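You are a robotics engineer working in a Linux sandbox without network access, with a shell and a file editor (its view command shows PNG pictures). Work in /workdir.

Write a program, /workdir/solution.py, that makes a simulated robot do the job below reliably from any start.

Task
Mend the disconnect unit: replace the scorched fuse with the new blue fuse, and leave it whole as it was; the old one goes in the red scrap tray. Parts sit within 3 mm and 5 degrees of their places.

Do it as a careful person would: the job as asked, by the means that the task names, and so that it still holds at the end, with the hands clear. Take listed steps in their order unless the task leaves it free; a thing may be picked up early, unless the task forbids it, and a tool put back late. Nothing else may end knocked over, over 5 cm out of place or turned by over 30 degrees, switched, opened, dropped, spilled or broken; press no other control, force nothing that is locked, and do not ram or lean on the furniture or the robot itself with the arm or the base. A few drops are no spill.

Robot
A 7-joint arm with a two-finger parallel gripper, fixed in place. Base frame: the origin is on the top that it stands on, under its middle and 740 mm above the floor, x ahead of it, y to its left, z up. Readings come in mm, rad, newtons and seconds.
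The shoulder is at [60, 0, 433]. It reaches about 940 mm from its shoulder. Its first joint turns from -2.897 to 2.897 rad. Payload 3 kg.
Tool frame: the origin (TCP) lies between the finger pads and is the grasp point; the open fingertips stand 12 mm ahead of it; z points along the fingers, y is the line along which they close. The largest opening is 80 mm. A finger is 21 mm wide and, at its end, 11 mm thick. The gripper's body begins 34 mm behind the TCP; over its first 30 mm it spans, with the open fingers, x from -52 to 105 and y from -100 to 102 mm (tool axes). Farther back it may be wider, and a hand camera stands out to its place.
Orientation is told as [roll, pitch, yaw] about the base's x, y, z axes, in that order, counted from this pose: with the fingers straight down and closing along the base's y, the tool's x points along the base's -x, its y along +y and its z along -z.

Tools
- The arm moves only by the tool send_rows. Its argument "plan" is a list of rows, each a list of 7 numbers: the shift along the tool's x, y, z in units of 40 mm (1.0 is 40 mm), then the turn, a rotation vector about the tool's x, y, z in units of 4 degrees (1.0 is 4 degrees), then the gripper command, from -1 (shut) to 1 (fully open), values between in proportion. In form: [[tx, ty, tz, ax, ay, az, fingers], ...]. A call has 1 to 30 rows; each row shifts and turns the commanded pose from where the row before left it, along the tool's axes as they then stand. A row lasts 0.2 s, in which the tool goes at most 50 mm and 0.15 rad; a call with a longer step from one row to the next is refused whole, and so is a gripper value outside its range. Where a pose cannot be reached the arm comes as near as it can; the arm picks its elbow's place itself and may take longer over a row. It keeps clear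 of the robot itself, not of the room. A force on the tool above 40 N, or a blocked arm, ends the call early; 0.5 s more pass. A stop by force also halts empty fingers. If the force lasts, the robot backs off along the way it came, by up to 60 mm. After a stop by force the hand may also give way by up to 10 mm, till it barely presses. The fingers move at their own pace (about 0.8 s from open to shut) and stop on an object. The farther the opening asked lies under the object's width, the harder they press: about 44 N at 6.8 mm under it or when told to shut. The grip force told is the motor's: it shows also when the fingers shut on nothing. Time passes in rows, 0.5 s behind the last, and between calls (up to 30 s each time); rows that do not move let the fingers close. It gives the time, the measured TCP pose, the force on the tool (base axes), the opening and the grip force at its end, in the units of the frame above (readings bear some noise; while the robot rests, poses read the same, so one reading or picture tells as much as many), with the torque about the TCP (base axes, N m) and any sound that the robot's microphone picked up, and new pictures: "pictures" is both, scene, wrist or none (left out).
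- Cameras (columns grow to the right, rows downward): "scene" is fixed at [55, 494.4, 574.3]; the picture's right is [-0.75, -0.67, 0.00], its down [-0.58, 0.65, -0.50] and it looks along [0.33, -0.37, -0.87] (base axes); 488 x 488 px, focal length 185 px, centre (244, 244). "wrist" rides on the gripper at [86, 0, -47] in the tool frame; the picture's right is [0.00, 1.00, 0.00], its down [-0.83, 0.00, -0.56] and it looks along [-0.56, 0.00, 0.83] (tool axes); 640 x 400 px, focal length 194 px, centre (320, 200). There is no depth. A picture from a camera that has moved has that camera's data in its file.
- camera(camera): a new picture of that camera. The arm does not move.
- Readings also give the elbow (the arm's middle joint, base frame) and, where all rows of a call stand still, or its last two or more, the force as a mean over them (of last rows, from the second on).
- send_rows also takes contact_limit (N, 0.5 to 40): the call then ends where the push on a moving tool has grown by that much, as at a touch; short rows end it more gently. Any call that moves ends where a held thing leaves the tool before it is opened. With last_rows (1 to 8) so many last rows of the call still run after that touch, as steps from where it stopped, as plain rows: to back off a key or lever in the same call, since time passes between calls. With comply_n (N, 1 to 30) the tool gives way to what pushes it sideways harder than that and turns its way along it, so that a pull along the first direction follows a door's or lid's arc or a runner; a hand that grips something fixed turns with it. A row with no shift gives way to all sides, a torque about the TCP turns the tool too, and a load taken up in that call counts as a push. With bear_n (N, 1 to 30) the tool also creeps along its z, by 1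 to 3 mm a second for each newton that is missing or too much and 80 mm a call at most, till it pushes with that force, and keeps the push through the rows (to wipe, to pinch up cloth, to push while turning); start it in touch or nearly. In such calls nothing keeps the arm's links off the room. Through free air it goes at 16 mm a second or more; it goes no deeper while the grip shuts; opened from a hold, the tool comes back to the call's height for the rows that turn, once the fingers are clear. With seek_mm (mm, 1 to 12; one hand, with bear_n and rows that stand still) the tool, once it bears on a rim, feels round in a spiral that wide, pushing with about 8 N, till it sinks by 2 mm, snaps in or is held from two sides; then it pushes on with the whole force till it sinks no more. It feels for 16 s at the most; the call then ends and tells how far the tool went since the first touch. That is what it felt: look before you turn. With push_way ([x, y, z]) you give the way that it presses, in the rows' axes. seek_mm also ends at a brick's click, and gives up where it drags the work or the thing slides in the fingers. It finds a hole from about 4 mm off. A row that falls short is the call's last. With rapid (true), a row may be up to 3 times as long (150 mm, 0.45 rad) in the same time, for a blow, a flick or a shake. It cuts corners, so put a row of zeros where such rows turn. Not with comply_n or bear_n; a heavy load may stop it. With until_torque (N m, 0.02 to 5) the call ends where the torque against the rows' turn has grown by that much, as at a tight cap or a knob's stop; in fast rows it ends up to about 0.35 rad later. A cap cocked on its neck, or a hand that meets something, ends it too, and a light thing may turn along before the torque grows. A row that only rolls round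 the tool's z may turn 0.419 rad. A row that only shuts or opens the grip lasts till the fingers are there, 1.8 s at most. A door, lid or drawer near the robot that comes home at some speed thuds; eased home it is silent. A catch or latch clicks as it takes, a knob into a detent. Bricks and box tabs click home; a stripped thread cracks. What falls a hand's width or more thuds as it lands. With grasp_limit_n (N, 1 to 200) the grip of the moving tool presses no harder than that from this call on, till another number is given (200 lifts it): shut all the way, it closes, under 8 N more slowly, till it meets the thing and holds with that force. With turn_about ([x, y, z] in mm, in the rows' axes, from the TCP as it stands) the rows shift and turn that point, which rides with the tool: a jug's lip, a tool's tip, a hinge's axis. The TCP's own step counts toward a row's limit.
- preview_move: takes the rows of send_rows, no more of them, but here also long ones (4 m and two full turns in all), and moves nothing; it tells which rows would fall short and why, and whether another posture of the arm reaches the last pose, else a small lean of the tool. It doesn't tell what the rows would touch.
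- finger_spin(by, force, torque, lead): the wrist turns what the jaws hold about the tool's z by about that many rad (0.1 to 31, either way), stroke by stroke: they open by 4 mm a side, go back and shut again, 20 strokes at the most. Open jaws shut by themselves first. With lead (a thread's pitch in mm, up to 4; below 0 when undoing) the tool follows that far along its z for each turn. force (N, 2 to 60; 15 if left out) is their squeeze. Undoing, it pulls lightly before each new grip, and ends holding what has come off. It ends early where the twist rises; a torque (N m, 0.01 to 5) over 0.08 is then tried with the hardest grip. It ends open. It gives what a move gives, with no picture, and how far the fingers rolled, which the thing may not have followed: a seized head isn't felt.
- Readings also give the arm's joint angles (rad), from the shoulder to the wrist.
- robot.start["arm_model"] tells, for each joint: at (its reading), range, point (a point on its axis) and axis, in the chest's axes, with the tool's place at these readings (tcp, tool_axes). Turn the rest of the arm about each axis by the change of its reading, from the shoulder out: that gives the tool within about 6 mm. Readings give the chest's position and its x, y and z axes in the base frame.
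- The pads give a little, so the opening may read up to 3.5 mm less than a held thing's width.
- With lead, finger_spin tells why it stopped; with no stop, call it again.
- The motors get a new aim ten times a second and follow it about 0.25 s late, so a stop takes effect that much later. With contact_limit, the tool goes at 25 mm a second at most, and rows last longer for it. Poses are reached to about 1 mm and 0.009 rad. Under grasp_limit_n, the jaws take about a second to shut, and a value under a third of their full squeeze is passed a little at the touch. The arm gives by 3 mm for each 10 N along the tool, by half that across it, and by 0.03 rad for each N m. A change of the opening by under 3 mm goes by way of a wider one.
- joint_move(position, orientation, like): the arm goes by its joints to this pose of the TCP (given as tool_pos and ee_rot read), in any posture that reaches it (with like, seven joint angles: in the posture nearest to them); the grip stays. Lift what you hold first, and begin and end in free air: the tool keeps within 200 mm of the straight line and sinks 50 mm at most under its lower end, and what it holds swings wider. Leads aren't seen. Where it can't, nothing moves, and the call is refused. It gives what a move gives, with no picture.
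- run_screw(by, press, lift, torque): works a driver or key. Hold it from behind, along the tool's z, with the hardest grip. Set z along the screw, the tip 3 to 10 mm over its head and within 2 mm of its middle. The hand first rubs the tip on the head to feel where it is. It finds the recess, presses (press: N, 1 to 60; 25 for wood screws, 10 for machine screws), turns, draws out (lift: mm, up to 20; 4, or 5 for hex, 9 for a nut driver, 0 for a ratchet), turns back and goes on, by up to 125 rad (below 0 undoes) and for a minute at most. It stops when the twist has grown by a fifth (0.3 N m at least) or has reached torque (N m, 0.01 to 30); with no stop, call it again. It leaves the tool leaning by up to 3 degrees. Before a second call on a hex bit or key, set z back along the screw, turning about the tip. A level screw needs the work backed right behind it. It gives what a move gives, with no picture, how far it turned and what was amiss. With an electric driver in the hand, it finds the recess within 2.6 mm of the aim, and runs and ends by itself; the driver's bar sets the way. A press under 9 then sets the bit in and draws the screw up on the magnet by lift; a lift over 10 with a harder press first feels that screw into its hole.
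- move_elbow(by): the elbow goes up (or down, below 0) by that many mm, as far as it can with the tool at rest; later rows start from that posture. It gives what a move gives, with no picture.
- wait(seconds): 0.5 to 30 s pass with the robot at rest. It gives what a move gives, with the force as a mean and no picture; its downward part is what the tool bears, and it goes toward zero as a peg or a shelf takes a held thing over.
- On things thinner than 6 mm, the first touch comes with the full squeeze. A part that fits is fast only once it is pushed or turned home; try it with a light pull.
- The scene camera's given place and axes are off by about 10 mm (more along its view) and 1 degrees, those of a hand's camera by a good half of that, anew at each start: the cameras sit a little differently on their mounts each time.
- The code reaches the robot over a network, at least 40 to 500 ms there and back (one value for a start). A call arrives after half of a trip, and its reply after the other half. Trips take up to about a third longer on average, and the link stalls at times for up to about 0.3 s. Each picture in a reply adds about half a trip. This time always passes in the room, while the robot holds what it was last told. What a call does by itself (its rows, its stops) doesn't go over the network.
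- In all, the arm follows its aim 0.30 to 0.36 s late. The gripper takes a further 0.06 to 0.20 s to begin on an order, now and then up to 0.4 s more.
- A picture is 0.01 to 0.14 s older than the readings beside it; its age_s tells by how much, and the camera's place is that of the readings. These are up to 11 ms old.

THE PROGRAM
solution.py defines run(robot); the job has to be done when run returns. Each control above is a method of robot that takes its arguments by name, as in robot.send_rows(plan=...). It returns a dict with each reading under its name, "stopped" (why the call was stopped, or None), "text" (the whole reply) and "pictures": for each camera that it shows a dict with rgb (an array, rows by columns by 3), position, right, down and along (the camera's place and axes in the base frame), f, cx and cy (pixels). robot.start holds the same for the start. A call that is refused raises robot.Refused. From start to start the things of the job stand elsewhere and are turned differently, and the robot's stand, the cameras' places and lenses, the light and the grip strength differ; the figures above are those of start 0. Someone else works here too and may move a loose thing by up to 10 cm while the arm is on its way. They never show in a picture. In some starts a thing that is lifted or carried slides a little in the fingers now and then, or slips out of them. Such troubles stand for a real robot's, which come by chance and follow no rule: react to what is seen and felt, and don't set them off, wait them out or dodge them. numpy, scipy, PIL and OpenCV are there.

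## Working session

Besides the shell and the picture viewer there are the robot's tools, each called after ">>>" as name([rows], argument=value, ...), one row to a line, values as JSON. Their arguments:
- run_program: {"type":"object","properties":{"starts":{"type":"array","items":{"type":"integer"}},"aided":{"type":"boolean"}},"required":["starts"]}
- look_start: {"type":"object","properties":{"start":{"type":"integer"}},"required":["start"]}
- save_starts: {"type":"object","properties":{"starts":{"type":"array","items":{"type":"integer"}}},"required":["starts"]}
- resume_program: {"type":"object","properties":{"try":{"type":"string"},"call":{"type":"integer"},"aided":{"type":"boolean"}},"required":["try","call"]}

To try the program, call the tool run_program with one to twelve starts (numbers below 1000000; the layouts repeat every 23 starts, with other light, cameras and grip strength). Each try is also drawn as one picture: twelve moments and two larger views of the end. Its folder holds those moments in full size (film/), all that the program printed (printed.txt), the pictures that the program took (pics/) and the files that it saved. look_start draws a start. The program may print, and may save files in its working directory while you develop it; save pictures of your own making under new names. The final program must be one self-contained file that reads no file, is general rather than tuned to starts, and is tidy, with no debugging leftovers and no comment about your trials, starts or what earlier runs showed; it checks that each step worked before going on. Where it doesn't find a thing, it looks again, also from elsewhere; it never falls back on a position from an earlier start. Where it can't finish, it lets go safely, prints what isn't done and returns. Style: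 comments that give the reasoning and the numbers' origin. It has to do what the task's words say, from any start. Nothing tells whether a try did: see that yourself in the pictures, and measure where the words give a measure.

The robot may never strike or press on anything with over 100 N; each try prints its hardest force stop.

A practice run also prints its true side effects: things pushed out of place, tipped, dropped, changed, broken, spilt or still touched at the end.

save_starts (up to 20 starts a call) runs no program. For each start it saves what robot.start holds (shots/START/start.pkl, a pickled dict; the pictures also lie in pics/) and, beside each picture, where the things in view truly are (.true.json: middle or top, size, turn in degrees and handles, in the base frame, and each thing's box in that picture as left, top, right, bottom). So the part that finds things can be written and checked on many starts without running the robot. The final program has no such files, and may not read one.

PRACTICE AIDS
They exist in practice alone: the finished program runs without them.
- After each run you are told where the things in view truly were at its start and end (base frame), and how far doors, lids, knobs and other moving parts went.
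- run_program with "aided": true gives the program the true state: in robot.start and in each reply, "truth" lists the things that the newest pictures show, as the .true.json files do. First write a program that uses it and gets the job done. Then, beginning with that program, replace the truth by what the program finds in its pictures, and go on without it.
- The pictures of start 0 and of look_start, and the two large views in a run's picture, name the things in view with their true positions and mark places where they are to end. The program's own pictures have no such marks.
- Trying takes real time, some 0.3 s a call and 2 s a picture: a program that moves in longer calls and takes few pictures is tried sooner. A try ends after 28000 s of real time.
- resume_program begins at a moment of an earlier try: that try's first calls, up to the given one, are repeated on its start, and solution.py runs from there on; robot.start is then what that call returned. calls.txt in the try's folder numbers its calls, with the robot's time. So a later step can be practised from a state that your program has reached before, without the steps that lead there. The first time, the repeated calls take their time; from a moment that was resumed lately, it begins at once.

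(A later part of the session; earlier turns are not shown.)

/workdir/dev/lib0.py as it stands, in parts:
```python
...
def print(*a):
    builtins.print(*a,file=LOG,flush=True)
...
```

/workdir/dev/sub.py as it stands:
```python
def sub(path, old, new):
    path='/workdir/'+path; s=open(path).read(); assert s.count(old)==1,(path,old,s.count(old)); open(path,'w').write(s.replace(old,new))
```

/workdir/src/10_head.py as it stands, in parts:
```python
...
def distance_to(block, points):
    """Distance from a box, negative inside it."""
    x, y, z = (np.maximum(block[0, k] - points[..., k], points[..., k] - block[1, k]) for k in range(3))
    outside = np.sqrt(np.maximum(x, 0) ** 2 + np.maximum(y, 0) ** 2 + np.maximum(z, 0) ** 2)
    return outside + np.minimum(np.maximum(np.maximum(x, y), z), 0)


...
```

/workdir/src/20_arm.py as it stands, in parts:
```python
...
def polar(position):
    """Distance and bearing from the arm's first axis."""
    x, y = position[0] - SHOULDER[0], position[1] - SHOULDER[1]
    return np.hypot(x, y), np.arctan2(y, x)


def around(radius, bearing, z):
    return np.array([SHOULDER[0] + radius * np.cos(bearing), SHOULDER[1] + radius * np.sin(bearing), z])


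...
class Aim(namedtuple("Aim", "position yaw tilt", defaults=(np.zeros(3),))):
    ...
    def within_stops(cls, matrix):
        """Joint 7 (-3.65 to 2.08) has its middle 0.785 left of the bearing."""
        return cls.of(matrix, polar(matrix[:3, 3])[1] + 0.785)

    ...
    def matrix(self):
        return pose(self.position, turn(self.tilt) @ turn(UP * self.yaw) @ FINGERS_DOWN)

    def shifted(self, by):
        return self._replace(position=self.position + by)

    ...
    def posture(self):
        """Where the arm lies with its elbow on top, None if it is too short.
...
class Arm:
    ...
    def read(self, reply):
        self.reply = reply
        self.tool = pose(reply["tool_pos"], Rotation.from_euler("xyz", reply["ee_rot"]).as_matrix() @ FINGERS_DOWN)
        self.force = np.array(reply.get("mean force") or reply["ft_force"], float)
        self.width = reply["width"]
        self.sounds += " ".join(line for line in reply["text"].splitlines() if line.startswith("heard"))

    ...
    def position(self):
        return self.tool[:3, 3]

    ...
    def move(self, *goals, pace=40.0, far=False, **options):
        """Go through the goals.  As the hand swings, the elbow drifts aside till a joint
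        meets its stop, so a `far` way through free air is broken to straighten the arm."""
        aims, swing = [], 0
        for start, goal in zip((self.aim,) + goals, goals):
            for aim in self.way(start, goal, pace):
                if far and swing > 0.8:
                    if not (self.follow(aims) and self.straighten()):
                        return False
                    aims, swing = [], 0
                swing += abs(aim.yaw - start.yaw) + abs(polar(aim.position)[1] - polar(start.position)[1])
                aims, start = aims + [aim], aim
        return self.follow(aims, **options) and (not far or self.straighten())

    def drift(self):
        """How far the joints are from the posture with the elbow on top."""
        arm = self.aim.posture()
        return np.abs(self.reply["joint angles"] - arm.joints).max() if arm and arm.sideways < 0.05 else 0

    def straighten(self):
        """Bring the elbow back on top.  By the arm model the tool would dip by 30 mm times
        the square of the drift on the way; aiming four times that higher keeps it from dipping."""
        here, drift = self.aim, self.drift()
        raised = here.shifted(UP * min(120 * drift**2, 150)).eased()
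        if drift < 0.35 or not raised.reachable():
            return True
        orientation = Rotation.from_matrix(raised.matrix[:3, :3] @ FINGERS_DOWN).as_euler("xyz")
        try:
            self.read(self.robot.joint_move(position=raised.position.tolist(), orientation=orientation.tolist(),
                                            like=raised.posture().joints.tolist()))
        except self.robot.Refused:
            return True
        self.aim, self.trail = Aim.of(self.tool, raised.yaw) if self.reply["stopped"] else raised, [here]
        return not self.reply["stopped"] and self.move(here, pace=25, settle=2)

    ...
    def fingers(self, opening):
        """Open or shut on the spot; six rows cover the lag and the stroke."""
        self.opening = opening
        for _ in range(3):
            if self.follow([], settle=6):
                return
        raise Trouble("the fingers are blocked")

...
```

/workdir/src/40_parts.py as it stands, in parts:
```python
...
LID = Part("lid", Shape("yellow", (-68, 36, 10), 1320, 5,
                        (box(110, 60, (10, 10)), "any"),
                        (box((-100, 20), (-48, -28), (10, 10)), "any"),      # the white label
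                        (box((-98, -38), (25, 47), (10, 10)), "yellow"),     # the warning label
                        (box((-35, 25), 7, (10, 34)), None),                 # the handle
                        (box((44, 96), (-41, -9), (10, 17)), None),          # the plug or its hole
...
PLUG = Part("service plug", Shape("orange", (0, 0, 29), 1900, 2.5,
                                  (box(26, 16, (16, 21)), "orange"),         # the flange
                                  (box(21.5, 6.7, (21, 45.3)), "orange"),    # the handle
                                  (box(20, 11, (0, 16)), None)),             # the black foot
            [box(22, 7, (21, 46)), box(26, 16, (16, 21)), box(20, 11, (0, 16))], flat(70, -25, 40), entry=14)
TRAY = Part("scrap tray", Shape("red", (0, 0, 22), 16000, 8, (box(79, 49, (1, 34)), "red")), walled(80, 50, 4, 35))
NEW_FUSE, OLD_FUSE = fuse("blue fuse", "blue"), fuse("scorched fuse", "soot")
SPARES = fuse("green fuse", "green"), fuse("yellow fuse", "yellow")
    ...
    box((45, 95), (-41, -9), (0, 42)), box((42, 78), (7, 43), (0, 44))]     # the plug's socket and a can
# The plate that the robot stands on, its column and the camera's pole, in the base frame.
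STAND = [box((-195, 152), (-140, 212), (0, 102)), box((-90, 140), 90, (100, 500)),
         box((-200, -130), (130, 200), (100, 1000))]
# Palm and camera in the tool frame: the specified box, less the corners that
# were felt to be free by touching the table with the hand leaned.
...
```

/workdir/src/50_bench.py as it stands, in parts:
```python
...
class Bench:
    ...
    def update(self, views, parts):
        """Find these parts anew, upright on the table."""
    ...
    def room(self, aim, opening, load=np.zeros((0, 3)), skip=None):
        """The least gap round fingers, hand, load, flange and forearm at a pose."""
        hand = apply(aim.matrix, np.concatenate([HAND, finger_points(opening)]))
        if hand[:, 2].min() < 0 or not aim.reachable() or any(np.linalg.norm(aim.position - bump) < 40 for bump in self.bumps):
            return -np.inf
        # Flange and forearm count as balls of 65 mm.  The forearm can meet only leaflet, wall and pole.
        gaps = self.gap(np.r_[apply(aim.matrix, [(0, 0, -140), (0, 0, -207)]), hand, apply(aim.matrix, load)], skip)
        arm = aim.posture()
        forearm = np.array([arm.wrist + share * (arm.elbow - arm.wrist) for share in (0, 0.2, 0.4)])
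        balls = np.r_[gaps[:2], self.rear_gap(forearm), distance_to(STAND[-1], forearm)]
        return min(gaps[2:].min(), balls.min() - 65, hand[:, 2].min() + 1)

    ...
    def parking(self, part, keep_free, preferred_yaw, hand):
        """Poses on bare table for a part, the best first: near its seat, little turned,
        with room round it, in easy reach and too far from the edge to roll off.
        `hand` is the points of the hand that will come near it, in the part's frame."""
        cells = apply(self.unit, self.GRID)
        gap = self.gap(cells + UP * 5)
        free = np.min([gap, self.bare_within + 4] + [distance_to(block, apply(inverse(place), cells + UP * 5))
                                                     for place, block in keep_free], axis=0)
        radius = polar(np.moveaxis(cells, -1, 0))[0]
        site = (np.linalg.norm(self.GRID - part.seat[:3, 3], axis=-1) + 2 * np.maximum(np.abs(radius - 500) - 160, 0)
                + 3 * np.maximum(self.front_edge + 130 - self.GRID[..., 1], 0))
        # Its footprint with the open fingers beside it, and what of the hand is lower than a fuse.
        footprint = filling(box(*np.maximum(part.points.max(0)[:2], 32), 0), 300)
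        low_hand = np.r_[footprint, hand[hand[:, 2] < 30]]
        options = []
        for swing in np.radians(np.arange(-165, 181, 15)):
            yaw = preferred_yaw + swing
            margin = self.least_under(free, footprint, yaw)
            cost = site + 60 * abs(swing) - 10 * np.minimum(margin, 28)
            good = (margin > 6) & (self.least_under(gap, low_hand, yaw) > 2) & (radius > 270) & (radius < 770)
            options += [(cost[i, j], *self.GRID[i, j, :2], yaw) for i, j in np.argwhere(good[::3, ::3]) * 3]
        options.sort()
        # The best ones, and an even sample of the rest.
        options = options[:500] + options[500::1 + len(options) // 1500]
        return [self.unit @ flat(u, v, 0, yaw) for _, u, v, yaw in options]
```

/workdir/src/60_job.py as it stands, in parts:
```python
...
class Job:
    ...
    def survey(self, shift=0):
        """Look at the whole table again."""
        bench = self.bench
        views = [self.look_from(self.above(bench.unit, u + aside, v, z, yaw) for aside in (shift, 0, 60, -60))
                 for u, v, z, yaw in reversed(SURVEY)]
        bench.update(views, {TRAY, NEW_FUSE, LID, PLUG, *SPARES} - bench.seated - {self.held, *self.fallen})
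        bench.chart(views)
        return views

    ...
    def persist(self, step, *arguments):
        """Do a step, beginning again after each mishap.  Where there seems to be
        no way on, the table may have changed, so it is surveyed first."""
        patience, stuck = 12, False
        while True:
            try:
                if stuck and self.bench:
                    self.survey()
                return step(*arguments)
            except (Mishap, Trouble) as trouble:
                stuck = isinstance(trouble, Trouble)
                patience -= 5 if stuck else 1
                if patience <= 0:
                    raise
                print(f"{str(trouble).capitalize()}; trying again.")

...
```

```bash
cd /workdir && cat src/[1-8]*.py > solution.py && cat >> solution.py <<'E'

def run(robot):
    np.set_printoptions(precision=2,suppress=True,linewidth=200)
    arm=Arm(robot); arm.opening=0; arm.aim=Aim.within_stops(arm.tool)
    def tryit(tag):
        print(tag,np.array(arm.reply['joint angles']),arm.position,np.array(polar(arm.position)),arm.drift())
        for dz in (150,0):
            g=arm.aim.shifted(UP*dz)
            o=Rotation.from_matrix(g.matrix[:3, :3] @ FINGERS_DOWN).as_euler("xyz")
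            try:
                r=robot.joint_move(position=g.position.tolist(),orientation=o.tolist(),like=g.posture().joints.tolist()); print(dz,r['text']); return True
            except robot.Refused as e: print(dz,'refused',e)
    arm.move(arm.aim.shifted(UP*20),settle=2)
    if tryit('up20'): return
    arm.move(arm.aim.shifted(UP*30),settle=2)
    if tryit('up50'): return
    r,b=polar(arm.position)
    arm.move(arm.aim._replace(position=around(r-30,b,arm.position[2])),settle=2)
    if tryit('in30'): return
    arm.move(arm.aim._replace(position=around(r-60,b,arm.position[2]+30)),settle=2)
    if tryit('in60'): return
    arm.move(arm.aim._replace(position=around(r-90,b,arm.position[2]+50)),settle=2)
    if tryit('in90'): return
E
```

```text
(no output)
```

>>> resume_program(try="029_start28", call=121, aided=true)

```text
start 28: the program ran to its end; ended at 354 s after 15 calls; force stops 0; side effects: du lid is still touched; picture: runs/031_start28/film.png
truly, at the start (base frame, mm): blue fuse middle [329.0, 545.0, 15.0], turned -66.0 degrees; grey lid middle [361.0, 318.0, 61.0], turned 45.0 degrees; orange service plug middle [428.0, 350.0, 63.0], turned 45.0 degrees; red scrap tray top [240.0, 432.0, 4.0], turned 39.0 degrees; leaflet middle [117.0, 614.0, 133.0], turned 34.0 degrees; red scrap tray middle [240.0, 432.0, 18.0], turned 39.0 degrees; green fuse middle [453.0, 566.0, 15.0], turned 45.0 degrees; yellow fuse middle [566.0, 453.0, 15.0], turned 45.0 degrees
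truly, at the end (base frame, mm): blue fuse middle [332.0, 290.0, 31.0], turned -135.0 degrees; grey lid middle [299.0, 252.0, 222.0], turned 45.0 degrees; orange service plug middle [483.0, 486.0, 23.0], turned 45.0 degrees; scorched fuse middle [241.0, 431.0, 19.0], turned 39.0 degrees; red scrap tray top [240.0, 432.0, 4.0], turned 39.0 degrees; red scrap tray middle [240.0, 432.0, 18.0], turned 39.0 degrees; yellow fuse middle [566.0, 453.0, 15.0], turned 45.0 degrees; green fuse middle [453.0, 566.0, 15.0], turned 45.0 degrees; leaflet middle [117.0, 614.0, 133.0], turned 34.0 degrees
up20 [ 0.44  0.74  0.52  2.    2.47 -0.57 -2.5 ] [359. 316. 122.] [435.04   0.81] 2.526517224152861
150 refused it found no way there; nothing moved
0 refused it found no way there; nothing moved
up50 [ 0.59  0.64  0.31  1.98  2.8  -0.57 -2.8 ] [358.7 316.6 152.2] [435.27   0.81] 2.8255172241528603
150 refused it found no way there; nothing moved
0 refused it found no way there; nothing moved
in30 [ 0.55  0.58  0.35  2.11  2.75 -0.52 -2.73] [337.2 294.6 152.9] [404.51   0.82] 2.7584533644292493
150 refused it found no way there; nothing moved
0 refused it found no way there; nothing moved
in60 [ 0.41  0.46  0.52  2.25  2.7  -0.53 -2.66] [315.1 272.2 184. ] [373.05   0.82] 2.697
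150 refused it found no way there; nothing moved
0 refused it found no way there; nothing moved
in90 [ 0.31  0.27  0.58  2.35  2.87 -0.57 -2.83] [296.1 248.7 232. ] [342.92   0.81] 2.869
150 refused it found no way there; nothing moved
0 refused it found no way there; nothing moved
```

```bash
cd /workdir && for r in 025_start28 026_start24; do cut -c1-200 runs/$r/printed.txt | tail -8; tail -18 runs/$r/solution.py | cut -c1-260; done
```

```text
rest t 202.9 [ 1.68 -0.25  0.06  2.96  0.04  0.43  1.69] elbow [ 54.   4. 760.] model [ 60.   2. 760.] [1.72 2.96 0.43 1.72] [ 10.1 322.4 238.5] None
rest t 205.8 [ 1.68 -0.25  0.06  2.96  0.04  0.43  1.69] elbow [ 54.   4. 760.] model [ 60.   2. 760.] [1.72 2.96 0.43 1.72] [ 10.1 322.4 238.5] None
down t 207.8 [ 1.72  0.24  0.01  2.9   0.02 -0.    1.71] elbow [ 37. 155. 719.] model [ 36. 153. 720.] [ 1.72  2.9  -0.    1.72] [  9.2 322.6 129.7] None
up t 209.7 [ 1.7  -0.25  0.03  2.96  0.02  0.43  1.7 ] elbow [ 55.   1. 761.] model [ 60.   2. 760.] [1.72 2.96 0.42 1.72] [  9.9 322.1 238. ] None
down t 211.7 [ 1.72  0.24  0.01  2.9   0.04 -0.    1.69] elbow [ 36. 154. 721.] model [ 37. 154. 720.] [ 1.72  2.9  -0.01  1.72] [ 10.6 322.6 129.4] None
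up t 213.6 [ 1.72 -0.25  0.    2.96  0.01  0.43  1.71] elbow [ 60.   5. 760.] model [ 60.   1. 760.] [1.72 2.96 0.43 1.72] [  9.9 322.4 239.5] None
down t 215.6 [ 1.71  0.24  0.01  2.9   0.   -0.01  1.72] elbow [ 37. 156. 720.] model [ 36. 154. 720.] [ 1.72  2.9  -0.01  1.72] [ 10.  322.8 129.1] None
up t 217.5 [ 1.76 -0.25 -0.04  2.96 -0.02  0.43  1.74] elbow [ 64.  -1. 760.] model [ 60.   1. 760.] [1.73 2.96 0.43 1.72] [  9.  321.6 239. ] None
        p=Aim.within_stops(arm.tool).posture()
        print(tag,'t %.1f'%arm.reply['time'],np.array(arm.reply['joint angles']),'elbow',np.array(arm.reply['elbow']).round(),'model',p.elbow.round(),np.array(p[:4]),arm.position,arm.reply['stopped'])
    show('start')
    for by in (20,200):
        try: arm.read(robot.move_elbow(by=by)); show('elbow'); print([l for l in arm.reply['text'].splitlines() if 'elbow' in l.lower()])
        except robot.Refused as e: print('refused',e)
    arm.aim=Aim.within_stops(arm.tool)
    for k in range(2): arm.follow([],settle=10); show('rest')
    arm.move(arm.aim.at_height(250)); show('up')
    p=Aim.within_stops(arm.tool).posture(); e=p.elbow-SHOULDER
    q2=np.arctan2(e[:2]@[np.cos(p.joint1),np.sin(p.joint1)],e[2])-0.255
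    like=[p.joint1,q2,0,p.joint4,0,p.joint6,p.joint7]; print('like',np.array(like))
    try: arm.read(robot.joint_move(position=arm.reply['tool_pos'],orientation=arm.reply['ee_rot'],like=[float(x) for x in like])); show('joint'); print(arm.reply['text'][:300])
    except robot.Refused as e: print('refused',e)
    arm.aim=Aim.within_stops(arm.tool)
    for k in range(2): arm.follow([],settle=10); show('rest')
    a=arm.aim
    for k in range(3): arm.move(a.at_height(130)); show('down'); arm.move(a); show('up')
rest t 327.6 [ 0.71  0.5  -0.01  1.86  0.01  0.78 -0.09] elbow [228. 145. 672.] model [232. 144. 670.] [ 0.7   1.86  0.78 -0.09] [551.3 413.3 249.6] None
rest t 330.5 [ 0.71  0.5  -0.01  1.86  0.01  0.78 -0.09] elbow [228. 145. 672.] model [232. 144. 670.] [ 0.7   1.86  0.78 -0.09] [551.3 413.3 249.6] None
down t 332.5 [ 0.7   0.74  0.    1.82  0.    0.58 -0.09] elbow [268. 177. 612.] model [269. 176. 612.] [ 0.7   1.82  0.58 -0.09] [551.4 413.6 130.4] None
up t 334.4 [ 0.69  0.5   0.01  1.86 -0.    0.78 -0.08] elbow [231. 140. 670.] model [232. 144. 670.] [ 0.7   1.86  0.78 -0.09] [551.1 413.  249. ] None
down t 336.4 [ 0.68  0.73  0.02  1.82 -0.01  0.58 -0.08] elbow [270. 174. 611.] model [269. 176. 612.] [ 0.7   1.82  0.58 -0.09] [551.1 413.2 130.5] None
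up t 338.4 [ 0.67  0.5   0.03  1.86 -0.01  0.78 -0.08] elbow [232. 142. 669.] model [232. 144. 671.] [ 0.7   1.86  0.78 -0.09] [551.1 412.5 249.8] None
down t 340.4 [ 0.67  0.74  0.03  1.82 -0.03  0.58 -0.07] elbow [273. 172. 614.] model [269. 176. 612.] [ 0.7   1.82  0.58 -0.08] [550.7 413.4 129.5] None
up t 342.3 [ 0.66  0.5   0.04  1.85 -0.03  0.78 -0.07] elbow [237. 140. 669.] model [232. 145. 670.] [ 0.7   1.85  0.78 -0.08] [551.3 414.1 249.9] None
        p=Aim.within_stops(arm.tool).posture()
        print(tag,'t %.1f'%arm.reply['time'],np.array(arm.reply['joint angles']),'elbow',np.array(arm.reply['elbow']).round(),'model',p.elbow.round(),np.array(p[:4]),arm.position,arm.reply['stopped'])
    show('start')
    for by in (20,200):
        try: arm.read(robot.move_elbow(by=by)); show('elbow'); print([l for l in arm.reply['text'].splitlines() if 'elbow' in l.lower()])
        except robot.Refused as e: print('refused',e)
    arm.aim=Aim.within_stops(arm.tool)
    for k in range(2): arm.follow([],settle=10); show('rest')
    arm.move(arm.aim.at_height(250)); show('up')
    p=Aim.within_stops(arm.tool).posture(); e=p.elbow-SHOULDER
    q2=np.arctan2(e[:2]@[np.cos(p.joint1),np.sin(p.joint1)],e[2])-0.255
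    like=[p.joint1,q2,0,p.joint4,0,p.joint6,p.joint7]; print('like',np.array(like))
    try: arm.read(robot.joint_move(position=arm.reply['tool_pos'],orientation=arm.reply['ee_rot'],like=[float(x) for x in like])); show('joint'); print(arm.reply['text'][:300])
    except robot.Refused as e: print('refused',e)
    arm.aim=Aim.within_stops(arm.tool)
    for k in range(2): arm.follow([],settle=10); show('rest')
    a=arm.aim
    for k in range(3): arm.move(a.at_height(130)); show('down'); arm.move(a); show('up')
```

```bash
cd /workdir && cat src/[1-8]*.py > solution.py && cat >> solution.py <<'E'

def run(robot):
    np.set_printoptions(precision=2,suppress=True,linewidth=200)
    arm=Arm(robot); arm.opening=0; arm.aim=Aim.within_stops(arm.tool)
    def tryit(tag):
        print(tag,np.array(arm.reply['joint angles']),arm.position,np.array(polar(arm.position)),arm.drift())
        for dz in (150,0):
            g=arm.aim.shifted(UP*dz)
            o=Rotation.from_matrix(g.matrix[:3, :3] @ FINGERS_DOWN).as_euler("xyz")
            try:
                t=arm.reply['time']; r=robot.joint_move(position=g.position.tolist(),orientation=o.tolist(),like=g.posture().joints.tolist()); print(dz,'took',r['time']-t,r['joint angles'],r['tool_pos']); return True
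            except robot.Refused as e: print(dz,'refused',e)
    arm.move(arm.aim.shifted(-UP*22),pace=5,settle=2); arm.fingers(32); arm.move(arm.aim.shifted(UP*50),settle=2)
    if tryit('up20'): return
    arm.move(arm.aim.shifted(UP*25),settle=2)
    if tryit('up50'): return
    r,b=polar(arm.position)
    arm.move(arm.aim._replace(position=around(r-30,b,arm.position[2])),settle=2)
    if tryit('in30'): return
    arm.move(arm.aim._replace(position=around(r-60,b,arm.position[2]+30)),settle=2)
    if tryit('in60'): return
    arm.move(arm.aim._replace(position=around(r-90,b,arm.position[2]+50)),settle=2)
    if tryit('in90'): return
E
```

```text
(no output)
```

>>> resume_program(try="029_start28", call=121, aided=true)

```text
start 28: the program ran to its end; ended at 353 s after 4 calls; force stops 0; side effects: none; picture: runs/032_start28/film.png
truly, at the start (base frame, mm): blue fuse middle [329.0, 545.0, 15.0], turned -66.0 degrees; grey lid middle [361.0, 318.0, 61.0], turned 45.0 degrees; orange service plug middle [428.0, 350.0, 63.0], turned 45.0 degrees; red scrap tray top [240.0, 432.0, 4.0], turned 39.0 degrees; leaflet middle [117.0, 614.0, 133.0], turned 34.0 degrees; red scrap tray middle [240.0, 432.0, 18.0], turned 39.0 degrees; green fuse middle [453.0, 566.0, 15.0], turned 45.0 degrees; yellow fuse middle [566.0, 453.0, 15.0], turned 45.0 degrees
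truly, at the end (base frame, mm): grey lid middle [360.0, 318.0, 62.0], turned 45.0 degrees; orange service plug middle [483.0, 486.0, 23.0], turned 45.0 degrees; scorched fuse middle [241.0, 431.0, 19.0], turned 39.0 degrees; red scrap tray top [240.0, 432.0, 4.0], turned 39.0 degrees; red scrap tray middle [240.0, 432.0, 18.0], turned 39.0 degrees; yellow fuse middle [566.0, 453.0, 15.0], turned 45.0 degrees; green fuse middle [453.0, 566.0, 15.0], turned 45.0 degrees; leaflet middle [117.0, 614.0, 133.0], turned 34.0 degrees
up20 [ 0.45  0.72  0.5   2.    2.52 -0.57 -2.54] [358.4 315.5 129. ] [434.26   0.81] 2.564517224152861
150 took 4.800000000000011 [0.805, -0.072, 0.007, 2.602, 0.009, 0.613, 0.016] [359.6, 316.1, 280.0]
```

```bash
cd /workdir && cat > /tmp/ed.py <<'E'
exec(open('/workdir/dev/sub.py').read())
sub('src/20_arm.py','''        aims, swing = [], 0
        for start, goal in zip((self.aim,) + goals, goals):''','''        aims, swing = [], np.inf
        for start, goal in zip((self.aim,) + goals, goals):''')
sub('src/20_arm.py','''        except self.robot.Refused:
            return True
''','''        except self.robot.Refused:      # a flipped wrist has to wait till the hand is empty
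            return True
''')
sub('src/50_bench.py','''        """Poses on bare table for a part, the best first: near its seat, little turned,
        with room round it, in easy reach and too far from the edge to roll off.
        `hand` is the points of the hand that will come near it, in the part's frame."""''','''        """Poses on bare table for a part, the best first: near its seat, little turned, with
        room round it, in easy reach, too far from the edge to roll off, and away from the
        pole, which cramps the wrist.  `hand` is the hand's points in the part's frame."""''')
sub('src/50_bench.py','''                + 3 * np.maximum(self.front_edge + 130 - self.GRID[..., 1], 0))
''','''                + 3 * np.maximum(self.front_edge + 130 - self.GRID[..., 1], 0)
                + 8 * np.maximum(300 - distance_to(POLE, cells + UP * 100), 0))
''')
sub('src/50_bench.py','distance_to(STAND[-1], forearm)','distance_to(POLE, forearm)')
sub('src/50_bench.py','(radius < 770)','(radius < 780)')
sub('src/40_parts.py','''# The plate that the robot stands on, its column and the camera's pole, in the base frame.
STAND = [box((-195, 152), (-140, 212), (0, 102)), box((-90, 140), 90, (100, 500)),
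         box((-200, -130), (130, 200), (100, 1000))]
''','''# The camera's pole, the plate that the robot stands on and its column, in the base frame.
POLE = box((-200, -130), (130, 200), (100, 1000))
STAND = [POLE, box((-195, 152), (-140, 212), (0, 102)), box((-90, 140), 90, (100, 500))]
''')
sub('src/60_job.py','''        bench.update(views, {TRAY, NEW_FUSE, LID, PLUG, *SPARES} - bench.seated - {self.held, *self.fallen})
''','''        before = dict(bench.places)
        bench.update(views, {TRAY, NEW_FUSE, LID, PLUG, *SPARES} - bench.seated - {self.held, *self.fallen})
        for part in {NEW_FUSE, LID, PLUG} & before.keys() - bench.places.keys():
            self.fallen[part] = before[part][:3, 3]
''')
sub('src/60_job.py','''                if stuck and self.bench:
                    self.survey()
''','''                if stuck and self.bench:
                    self.bench.bumps.clear()
                    self.survey()
''')
E
python /tmp/ed.py; OMP_NUM_THREADS=1 python dev/maps.py 0 1 5 12 22 28 35; ./build.sh dev
```

```text
0 lid [192. 224.  30.] r,b [592.18   1.83] q6 0.34 plug [312.  20.   0.] q6 0.61 2.1s
1 lid [240. 272. -30.] r,b [702.02   1.05] q6 0.63 plug [204.  32.  -0.] q6 0.48 2.0s
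5 lid [-216.  236.  -60.] r,b [332.3    1.63] q6 -0.26 plug [204.  32.   0.] q6 0.48 2.3s
12 lid [288. 212.  -0.] r,b [735.88   0.96] q6 0.75 plug [228.  32.  -0.] q6 0.54 2.0s
22 lid [-168.  224.   75.] r,b [358.27   1.5 ] q6 -0.19 plug [204.  32.  -0.] q6 0.48 1.8s
28 lid [-216.  236.  -60.] r,b [332.3    1.63] q6 -0.26 plug [204.  32.   0.] q6 0.48 2.2s
35 lid [288. 212.  -0.] r,b [735.88   0.96] q6 0.75 plug [228.  32.  -0.] q6 0.54 1.4s
1558 solution.py
```

View /workdir/my/a.png

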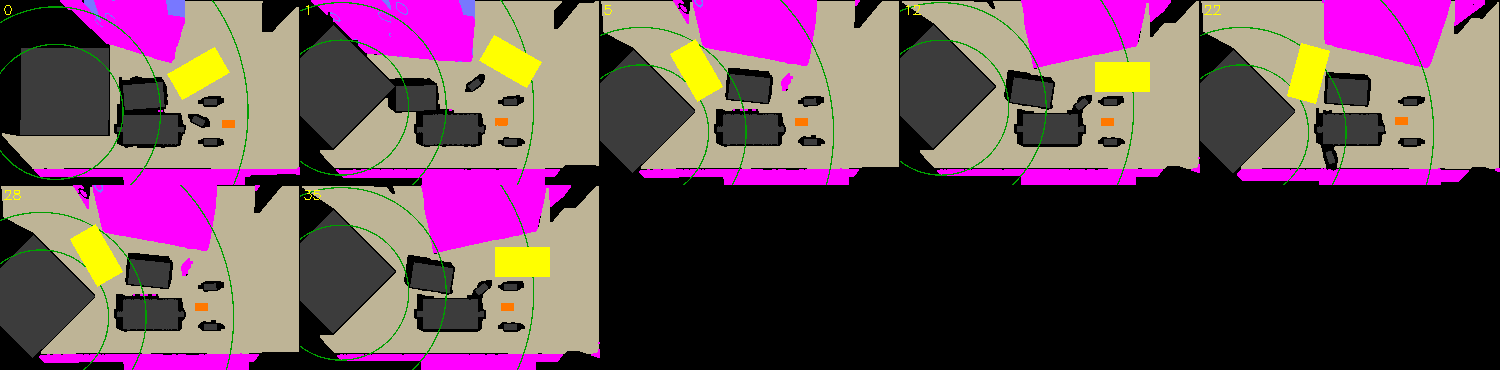

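>>> run_program(starts=[28,35,42,43,44,45,46,47,49,50,51,58], aided=true)

```text
start 28: the program ran to its end; ended at 788 s after 224 calls; force stops 0; side effects: none; picture: runs/033_start28/film.png
truly, at the start (base frame, mm): blue fuse middle [329.0, 545.0, 15.0], turned -66.0 degrees; grey lid middle [361.0, 318.0, 61.0], turned 45.0 degrees; orange service plug middle [428.0, 350.0, 63.0], turned 45.0 degrees; red scrap tray top [240.0, 432.0, 4.0], turned 39.0 degrees; leaflet middle [117.0, 614.0, 133.0], turned 34.0 degrees; red scrap tray middle [240.0, 432.0, 18.0], turned 39.0 degrees; green fuse middle [453.0, 566.0, 15.0], turned 45.0 degrees; yellow fuse middle [566.0, 453.0, 15.0], turned 45.0 degrees
truly, at the end (base frame, mm): grey lid middle [361.0, 318.0, 61.0], turned 45.0 degrees; orange service plug middle [428.0, 350.0, 63.0], turned 45.0 degrees; scorched fuse middle [242.0, 429.0, 19.0], turned 40.0 degrees; red scrap tray top [240.0, 432.0, 4.0], turned 39.0 degrees; yellow fuse middle [566.0, 453.0, 15.0], turned 45.0 degrees; red scrap tray middle [240.0, 432.0, 18.0], turned 39.0 degrees; green fuse middle [453.0, 566.0, 15.0], turned 45.0 degrees; leaflet middle [117.0, 614.0, 133.0], turned 34.0 degrees
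The lid slipped out of the fingers; trying again.

start 35: the program ran to its end; ended at 1153 s after 294 calls; force stops 0; side effects: none; picture: runs/033_start35/film.png
truly, at the start (base frame, mm): blue fuse middle [448.0, 408.0, 15.0], turned -97.0 degrees; grey lid middle [431.0, 247.0, 61.0], turned 45.0 degrees; orange service plug middle [499.0, 279.0, 63.0], turned 45.0 degrees; red scrap tray top [274.0, 298.0, 4.0], turned 36.0 degrees
truly, at the end (base frame, mm): blue fuse middle [403.0, 219.0, 31.0], turned -135.0 degrees; grey lid middle [485.0, 602.0, 17.0], turned 43.0 degrees; orange service plug middle [569.0, 432.0, 23.0], turned 45.0 degrees; scorched fuse middle [275.0, 298.0, 19.0], turned 37.0 degrees; red scrap tray top [274.0, 298.0, 4.0], turned 36.0 degrees; green fuse middle [523.0, 495.0, 15.0], turned 45.0 degrees; yellow fuse middle [636.0, 382.0, 15.0], turned 45.0 degrees; leaflet middle [247.0, 600.0, 133.0], turned 57.0 degrees; red scrap tray middle [274.0, 298.0, 18.0], turned 36.0 degrees
The lid slipped out of the fingers; trying again.
The lid is nowhere to be seen; trying again.
The lid is nowhere to be seen; trying again.
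Stopped: the lid is nowhere to be seen.  Not done: put the lid back; put the service plug back.

start 42: the program ran to its end; ended at 381 s after 131 calls; force stops 0; side effects: none; picture: runs/033_start42/film.png
truly, at the start (base frame, mm): blue fuse middle [620.0, 471.0, 15.0], turned -169.0 degrees; grey lid middle [396.0, 212.0, 61.0], turned 45.0 degrees; orange service plug middle [463.0, 244.0, 63.0], turned 45.0 degrees; red scrap tray top [270.0, 294.0, 4.0], turned 42.0 degrees; leaflet middle [183.0, 527.0, 133.0], turned 47.0 degrees; red scrap tray middle [270.0, 294.0, 18.0], turned 42.0 degrees
truly, at the end (base frame, mm): grey lid middle [396.0, 212.0, 61.0], turned 45.0 degrees; orange service plug middle [463.0, 244.0, 63.0], turned 45.0 degrees; scorched fuse middle [270.0, 295.0, 19.0], turned 42.0 degrees; red scrap tray top [270.0, 294.0, 4.0], turned 42.0 degrees; yellow fuse middle [601.0, 346.0, 15.0], turned 45.0 degrees; red scrap tray middle [270.0, 294.0, 18.0], turned 42.0 degrees; green fuse middle [488.0, 460.0, 15.0], turned 45.0 degrees; leaflet middle [183.0, 527.0, 133.0], turned 47.0 degrees

start 43: the program ran to its end; ended at 347 s after 124 calls; force stops 0; side effects: none; picture: runs/033_start43/film.png
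truly, at the start (base frame, mm): blue fuse middle [196.0, 611.0, 15.0], turned -1.0 degrees; grey lid middle [330.0, 480.0, 61.0], turned 90.0 degrees; orange service plug middle [355.0, 550.0, 63.0], turned 90.0 degrees; red scrap tray top [188.0, 410.0, 4.0], turned 83.0 degrees; red scrap tray middle [188.0, 410.0, 18.0], turned 83.0 degrees; leaflet middle [-18.0, 449.0, 133.0], turned 93.0 degrees; green fuse middle [220.0, 720.0, 15.0], turned 90.0 degrees; yellow fuse middle [380.0, 720.0, 15.0], turned 90.0 degrees
truly, at the end (base frame, mm): grey lid middle [330.0, 480.0, 61.0], turned 90.0 degrees; orange service plug middle [355.0, 550.0, 63.0], turned 90.0 degrees; scorched fuse middle [191.0, 410.0, 19.0], turned 83.0 degrees; red scrap tray top [188.0, 410.0, 4.0], turned 83.0 degrees; yellow fuse middle [380.0, 720.0, 15.0], turned 90.0 degrees; green fuse middle [220.0, 720.0, 15.0], turned 90.0 degrees; red scrap tray middle [188.0, 410.0, 18.0], turned 83.0 degrees; leaflet middle [-18.0, 449.0, 133.0], turned 93.0 degrees

start 44: the program ran to its end; ended at 319 s after 110 calls; force stops 0; side effects: none; picture: runs/033_start44/film.png
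truly, at the start (base frame, mm): blue fuse middle [571.0, 33.0, 15.0], turned 76.0 degrees; grey lid middle [502.0, 106.0, 61.0], turned 45.0 degrees; orange service plug middle [569.0, 138.0, 63.0], turned 45.0 degrees; red scrap tray top [310.0, 107.0, 4.0], turned 43.0 degrees; leaflet middle [286.0, 365.0, 133.0], turned 44.0 degrees; green fuse middle [594.0, 353.0, 15.0], turned 45.0 degrees; yellow fuse middle [707.0, 240.0, 15.0], turned 45.0 degrees; red scrap tray middle [310.0, 107.0, 18.0], turned 43.0 degrees
truly, at the end (base frame, mm): grey lid middle [502.0, 106.0, 61.0], turned 45.0 degrees; orange service plug middle [569.0, 138.0, 63.0], turned 45.0 degrees; scorched fuse middle [310.0, 106.0, 19.0], turned 43.0 degrees; red scrap tray top [310.0, 107.0, 4.0], turned 43.0 degrees; yellow fuse middle [707.0, 240.0, 15.0], turned 45.0 degrees; green fuse middle [594.0, 353.0, 15.0], turned 45.0 degrees; red scrap tray middle [310.0, 107.0, 18.0], turned 43.0 degrees; leaflet middle [286.0, 365.0, 133.0], turned 44.0 degrees

start 45: the program ran to its end; ended at 375 s after 140 calls; force stops 0; side effects: none; picture: runs/033_start45/film.png
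truly, at the start (base frame, mm): blue fuse middle [383.0, 183.0, 15.0], turned -23.0 degrees; grey lid middle [361.0, 318.0, 61.0], turned 45.0 degrees; orange service plug middle [428.0, 350.0, 63.0], turned 45.0 degrees; red scrap tray top [245.0, 416.0, 4.0], turned 41.0 degrees; leaflet middle [180.0, 677.0, 133.0], turned 32.0 degrees; red scrap tray middle [245.0, 416.0, 18.0], turned 41.0 degrees
truly, at the end (base frame, mm): grey lid middle [361.0, 318.0, 61.0], turned 45.0 degrees; orange service plug middle [428.0, 350.0, 63.0], turned 45.0 degrees; scorched fuse middle [245.0, 418.0, 19.0], turned 42.0 degrees; red scrap tray top [245.0, 416.0, 4.0], turned 41.0 degrees; yellow fuse middle [566.0, 452.0, 15.0], turned 45.0 degrees; red scrap tray middle [245.0, 416.0, 18.0], turned 41.0 degrees; green fuse middle [453.0, 566.0, 15.0], turned 45.0 degrees; leaflet middle [180.0, 677.0, 133.0], turned 32.0 degrees

start 46: the program ran to its end; ended at 332 s after 117 calls; force stops 0; side effects: none; picture: runs/033_start46/film.png
truly, at the start (base frame, mm): blue fuse middle [97.0, 572.0, 15.0], turned -117.0 degrees; grey lid middle [130.0, 380.0, 61.0], turned 90.0 degrees; orange service plug middle [155.0, 450.0, 63.0], turned 90.0 degrees; red scrap tray top [-4.0, 353.0, 4.0], turned 95.0 degrees
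truly, at the end (base frame, mm): grey lid middle [130.0, 380.0, 61.0], turned 90.0 degrees; orange service plug middle [155.0, 450.0, 63.0], turned 90.0 degrees; scorched fuse middle [-4.0, 353.0, 19.0], turned 94.0 degrees; red scrap tray top [-4.0, 353.0, 4.0], turned 95.0 degrees; yellow fuse middle [180.0, 620.0, 15.0], turned 90.0 degrees; red scrap tray middle [-4.0, 353.0, 18.0], turned 95.0 degrees; green fuse middle [20.0, 620.0, 15.0], turned 90.0 degrees

start 47: the program ran to its end; ended at 565 s after 162 calls; force stops 0; side effects: none; picture: runs/033_start47/film.png
truly, at the start (base frame, mm): blue fuse middle [374.0, 443.0, 15.0], turned -98.0 degrees; grey lid middle [431.0, 247.0, 61.0], turned 45.0 degrees; orange service plug middle [499.0, 279.0, 63.0], turned 45.0 degrees; red scrap tray top [244.0, 239.0, 4.0], turned 46.0 degrees; red scrap tray middle [244.0, 239.0, 18.0], turned 46.0 degrees; yellow fuse middle [636.0, 382.0, 15.0], turned 45.0 degrees
truly, at the end (base frame, mm): grey lid middle [431.0, 247.0, 61.0], turned 45.0 degrees; orange service plug middle [499.0, 279.0, 63.0], turned -135.0 degrees; scorched fuse middle [244.0, 239.0, 19.0], turned -135.0 degrees; red scrap tray top [244.0, 239.0, 4.0], turned 46.0 degrees; yellow fuse middle [636.0, 382.0, 15.0], turned 45.0 degrees; green fuse middle [523.0, 495.0, 15.0], turned 45.0 degrees; red scrap tray middle [244.0, 239.0, 18.0], turned 46.0 degrees
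The service plug slipped out of the fingers; trying again.
The arm was stopped on its way; trying again.

start 49: the program ran to its end; ended at 351 s after 127 calls; force stops 0; side effects: none; picture: runs/033_start49/film.png
truly, at the start (base frame, mm): blue fuse middle [195.0, 715.0, 15.0], turned -3.0 degrees; grey lid middle [230.0, 480.0, 61.0], turned 90.0 degrees; orange service plug middle [255.0, 550.0, 63.0], turned 90.0 degrees; red scrap tray top [83.0, 374.0, 4.0], turned 98.0 degrees; red scrap tray middle [83.0, 374.0, 18.0], turned 98.0 degrees; yellow fuse middle [280.0, 720.0, 15.0], turned 90.0 degrees; green fuse middle [120.0, 720.0, 15.0], turned 90.0 degrees; leaflet middle [-143.0, 497.0, 133.0], turned 103.0 degrees
truly, at the end (base frame, mm): grey lid middle [230.0, 480.0, 61.0], turned 90.0 degrees; orange service plug middle [255.0, 550.0, 63.0], turned 90.0 degrees; scorched fuse middle [83.0, 375.0, 19.0], turned 98.0 degrees; red scrap tray top [83.0, 374.0, 4.0], turned 98.0 degrees; yellow fuse middle [280.0, 720.0, 15.0], turned 90.0 degrees; green fuse middle [120.0, 720.0, 15.0], turned 90.0 degrees; red scrap tray middle [83.0, 374.0, 18.0], turned 98.0 degrees; leaflet middle [-143.0, 497.0, 133.0], turned 103.0 degrees

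start 50: the program ran to its end; ended at 592 s after 195 calls; force stops 0; side effects: none; picture: runs/033_start50/film.png
truly, at the start (base frame, mm): blue fuse middle [399.0, 274.0, 15.0], turned -13.0 degrees; grey lid middle [467.0, 71.0, 61.0], turned 45.0 degrees; orange service plug middle [534.0, 102.0, 63.0], turned 45.0 degrees; red scrap tray top [301.0, 171.0, 4.0], turned 43.0 degrees; red scrap tray middle [301.0, 171.0, 18.0], turned 43.0 degrees; yellow fuse middle [672.0, 205.0, 15.0], turned 45.0 degrees
truly, at the end (base frame, mm): grey lid middle [467.0, 71.0, 61.0], turned 45.0 degrees; orange service plug middle [534.0, 102.0, 63.0], turned 45.0 degrees; scorched fuse middle [304.0, 170.0, 19.0], turned 42.0 degrees; red scrap tray top [304.0, 172.0, 4.0], turned 42.0 degrees; yellow fuse middle [672.0, 205.0, 15.0], turned 45.0 degrees; green fuse middle [559.0, 318.0, 15.0], turned 45.0 degrees; red scrap tray middle [304.0, 172.0, 18.0], turned 42.0 degrees; leaflet middle [293.0, 424.0, 133.0], turned 47.0 degrees
The blue fuse slipped out of the fingers; trying again.

start 51: the program ran to its end; ended at 336 s after 120 calls; force stops 0; side effects: none; picture: runs/033_start51/film.png
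truly, at the start (base frame, mm): blue fuse middle [329.0, 545.0, 15.0], turned -66.0 degrees; grey lid middle [361.0, 318.0, 61.0], turned 45.0 degrees; orange service plug middle [428.0, 350.0, 63.0], turned 45.0 degrees; red scrap tray top [240.0, 432.0, 4.0], turned 39.0 degrees; red scrap tray middle [240.0, 432.0, 18.0], turned 39.0 degrees; yellow fuse middle [566.0, 453.0, 15.0], turned 45.0 degrees; green fuse middle [453.0, 566.0, 15.0], turned 45.0 degrees; leaflet middle [117.0, 614.0, 133.0], turned 34.0 degrees
truly, at the end (base frame, mm): grey lid middle [361.0, 318.0, 61.0], turned 45.0 degrees; orange service plug middle [428.0, 350.0, 63.0], turned 45.0 degrees; scorched fuse middle [241.0, 431.0, 19.0], turned 38.0 degrees; red scrap tray top [240.0, 432.0, 4.0], turned 39.0 degrees; yellow fuse middle [566.0, 453.0, 15.0], turned 45.0 degrees; red scrap tray middle [240.0, 432.0, 18.0], turned 39.0 degrees; green fuse middle [453.0, 566.0, 15.0], turned 45.0 degrees; leaflet middle [117.0, 614.0, 133.0], turned 34.0 degrees

start 58: the program ran to its end; ended at 1016 s after 233 calls; force stops 0; side effects: none; picture: runs/033_start58/film.png
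truly, at the start (base frame, mm): blue fuse middle [448.0, 408.0, 15.0], turned -97.0 degrees; grey lid middle [431.0, 247.0, 61.0], turned 45.0 degrees; orange service plug middle [499.0, 279.0, 63.0], turned 45.0 degrees; red scrap tray top [274.0, 298.0, 4.0], turned 36.0 degrees; leaflet middle [247.0, 600.0, 133.0], turned 57.0 degrees; red scrap tray middle [274.0, 298.0, 18.0], turned 36.0 degrees; green fuse middle [523.0, 495.0, 15.0], turned 45.0 degrees
truly, at the end (base frame, mm): grey lid middle [447.0, 454.0, 40.0], turned 61.0 degrees; orange service plug middle [570.0, 431.0, 23.0], turned 45.0 degrees; scorched fuse middle [403.0, 219.0, 31.0], turned 45.0 degrees; red scrap tray top [274.0, 298.0, 4.0], turned 36.0 degrees; green fuse middle [523.0, 495.0, 15.0], turned 45.0 degrees; yellow fuse middle [636.0, 382.0, 15.0], turned 45.0 degrees; leaflet middle [247.0, 600.0, 133.0], turned 57.0 degrees; red scrap tray middle [274.0, 298.0, 18.0], turned 36.0 degrees
The lid slipped out of the fingers; trying again.
The lid is nowhere to be seen; trying again.
The lid is nowhere to be seen; trying again.
Stopped: the lid is nowhere to be seen.  Not done: take the lid off; scrap the scorched fuse; fit the blue fuse; put the lid back; put the service plug back.
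```

```bash
cd /workdir && python dev/stat.py 033 | cut -c1-170 | grep -v "find_fallen support 0.[012]" | awk '/^033/{n=0} {n++; if(n<18) print}'
```

```text
033_start28 788.0 c222  end; real 1109 cpu 263
      123.4 c28  -> at [0. 0. 0.] False
      140.0 c34  find_fallen support 0.78
      140.0 c34  -> at [137. 186. 24.] [137.6 182.8 0. -0. -0. 68.5] truth-est [ 0.3 -0.3 -0. ] yaw 0.5
     DROP lid at  221.1 c54  w 0.0 z 96.5
      221.1 c54  Mishap('the lid slipped out of the fingers')
      292.2 c71  -> at [-82. 145. 96.] False
      365.7 c87  -> at [-82. 145. 96.] False
      435.5 c104 find_fallen support 0.94
      435.5 c104 -> at [-89. 137. 48.] [-35.5 83.4 46. -8.6 -1.9 -16.2] truth-est [0.4 0.3 0.3] yaw 0.0 tilt 8 vs 9
      480.6 c118 -> True [-279.9 287.9 27.2 1.2 3. -45. ] lean 3 left at 0
      599.9 c151 find_fallen support 0.76
      599.9 c151 -> at [136. 184. 27.] [137.7 182.7 0. -0. 0. 69. ] truth-est [ 0.4 -0.2 -0. ] yaw -0.0
     STOP  685.3 c176 lid
033_start35 1152.7 c294  end; real 1476 cpu 437
     DROP lid at  261.0 c88  w 0.0 z 97.6
      261.0 c88  Mishap('the lid slipped out of the fingers')
      326.7 c102 -> at [284. 212. 98.] False
      394.2 c116 -> at [284. 212. 98.] False
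      456.6 c128 -> at [284. 212. 98.] False
      528.8 c146 -> at [284. 212. 98.] False
      628.9 c165 -> at [284. 212. 98.] False
      694.4 c183 -> at [284. 212. 98.] False
      755.5 c198 -> at [284. 212. 98.] False
      832.7 c219 -> at [284. 212. 98.] False
      939.0 c240 -> at [284. 212. 98.] False
     1006.0 c257 -> at [284. 212. 98.] False
     1071.1 c272 -> at [284. 212. 98.] False
     1148.8 c293 -> at [284. 212. 98.] False
033_start42 380.8 c131  end; real 587 cpu 57
      210.8 c65  -> cost 9 w 26.0 spare 18 roll 0 tool in part [ -2.2 0. 25.9 -0. -11.5 0. ]
      222.0 c69  blue fuse False hold [-3.3 -0.  -2.7 -0.  11.7  0. ] truth-est [0.4 0.4 0.2] ya
      242.8 c77  -> True [130.2 176. 24.9 0. -11.7 0. ] lean 12 left at 0
033_start43 346.9 c124  end; real 545 cpu 56
033_start44 319.1 c110  end; real 452 cpu 48
      192.3 c59  -> cost 13 w 26.0 spare 5 roll 0 tool in part [ 11. 0. 22. 0. 0. 180.]
033_start45 374.6 c140  end; real 506 cpu 46
033_start46 332.1 c117  end; real 484 cpu 52
033_start47 564.9 c162  end; real 922 cpu 193
       87.0 c21  Mishap('the service plug slipped out of the fingers')
     DROP service plug at   88.1 c22  w 0.0 z 108.5
       89.7 c23  Mishap('the arm was stopped on its way')
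      140.9 c32  find_fallen support 0.99
      140.9 c32  -> at [ 70. -24. 65.] [ 70.3 -24.8 39.7 0.1 0.1 0.7] truth-est [ 0.3 -0.1 1.3] yaw -0.7
      215.3 c38  -> cost 90 w 32.0 spare 18 roll 0 tool in part [ 19.5 -0. 34. -78.2 -0. -162.1]
      225.3 c42  service plug False hold [-14.7   0.    2.5  -0.   51.7  -0. ] truth-est [ 0.2 -0.2
      256.7 c54  -> True [260.5 32. 42.1 -0. -37.3 0. ] lean 37 left at 14
      307.6 c63  find_fallen support 0.97
      307.6 c63  -> at [273. 31. 21.] [270.3 31.3 0. 0. 0. -0. ] truth-est [ 0.4 -0.3 0. ] yaw 0.1
      431.3 c106 -> cost 5 w 26.0 spare 10 roll 0 tool in part [ 0. 0. 22. 0. 0. 180.]
     slide blue fuse: (1,7,0) (1,11,0)
033_start49 350.7 c127  end; real 542 cpu 52
033_start50 592.3 c195  end; real 902 cpu 158
     DROP blue fuse at  204.9 c68  w 0.0 z 92.8
      204.9 c68  Mishap('the blue fuse slipped out of the fingers')
      284.9 c92  find_fallen support 0.69
      284.9 c92  -> at [ 69. 178. 22.] [ 84. 192.4 13. 84.7 -35.9 -35.9] truth-est [-0.2 -0. 0.3] yaw 0.0 tilt 90 vs 90
      320.6 c97  -> cost 81 w 50.0 spare 10 roll 0 tool in part [ 0. 22.4 13.9 -49.9 -49.9 -79.6]
      331.1 c101 blue fuse False hold [-2.4 -0.  -4.7 49.8 49.8 79.7] truth-est [-0.2 -0.3  0.4]
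      356.0 c111 -> True [186.1 177.7 29.4 9.3 -34.5 29. ] lean 35 left at 29
      422.1 c127 find_fallen support 0.75
      422.1 c127 -> at [189. 180. 21.] [194.3 182.7 0. 0. 0. 119.8] truth-est [0.4 0.4 0. ] yaw 0.3
033_start51 335.8 c120  end; real 517 cpu 53
033_start58 1015.9 c233  end; real 1308 cpu 371
     DROP lid at  140.4 c38  w 0.0 z 97.2
      140.4 c38  Mishap('the lid slipped out of the fingers')
      201.9 c50  -> at [235. 155. 97.] False
      270.5 c63  -> at [235. 155. 97.] False
      334.7 c76  -> at [235. 155. 97.] False
      408.4 c96  -> at [235. 155. 97.] False
      511.6 c116 -> at [235. 155. 97.] False
      585.5 c132 -> at [235. 155. 97.] False
      642.6 c145 -> at [235. 155. 97.] False
      716.6 c165 -> at [235. 155. 97.] False
      813.8 c186 -> at [235. 155. 97.] False
      877.2 c199 -> at [235. 155. 97.] False
      937.2 c212 -> at [235. 155. 97.] False
     1012.1 c232 -> at [235. 155. 97.] False
```

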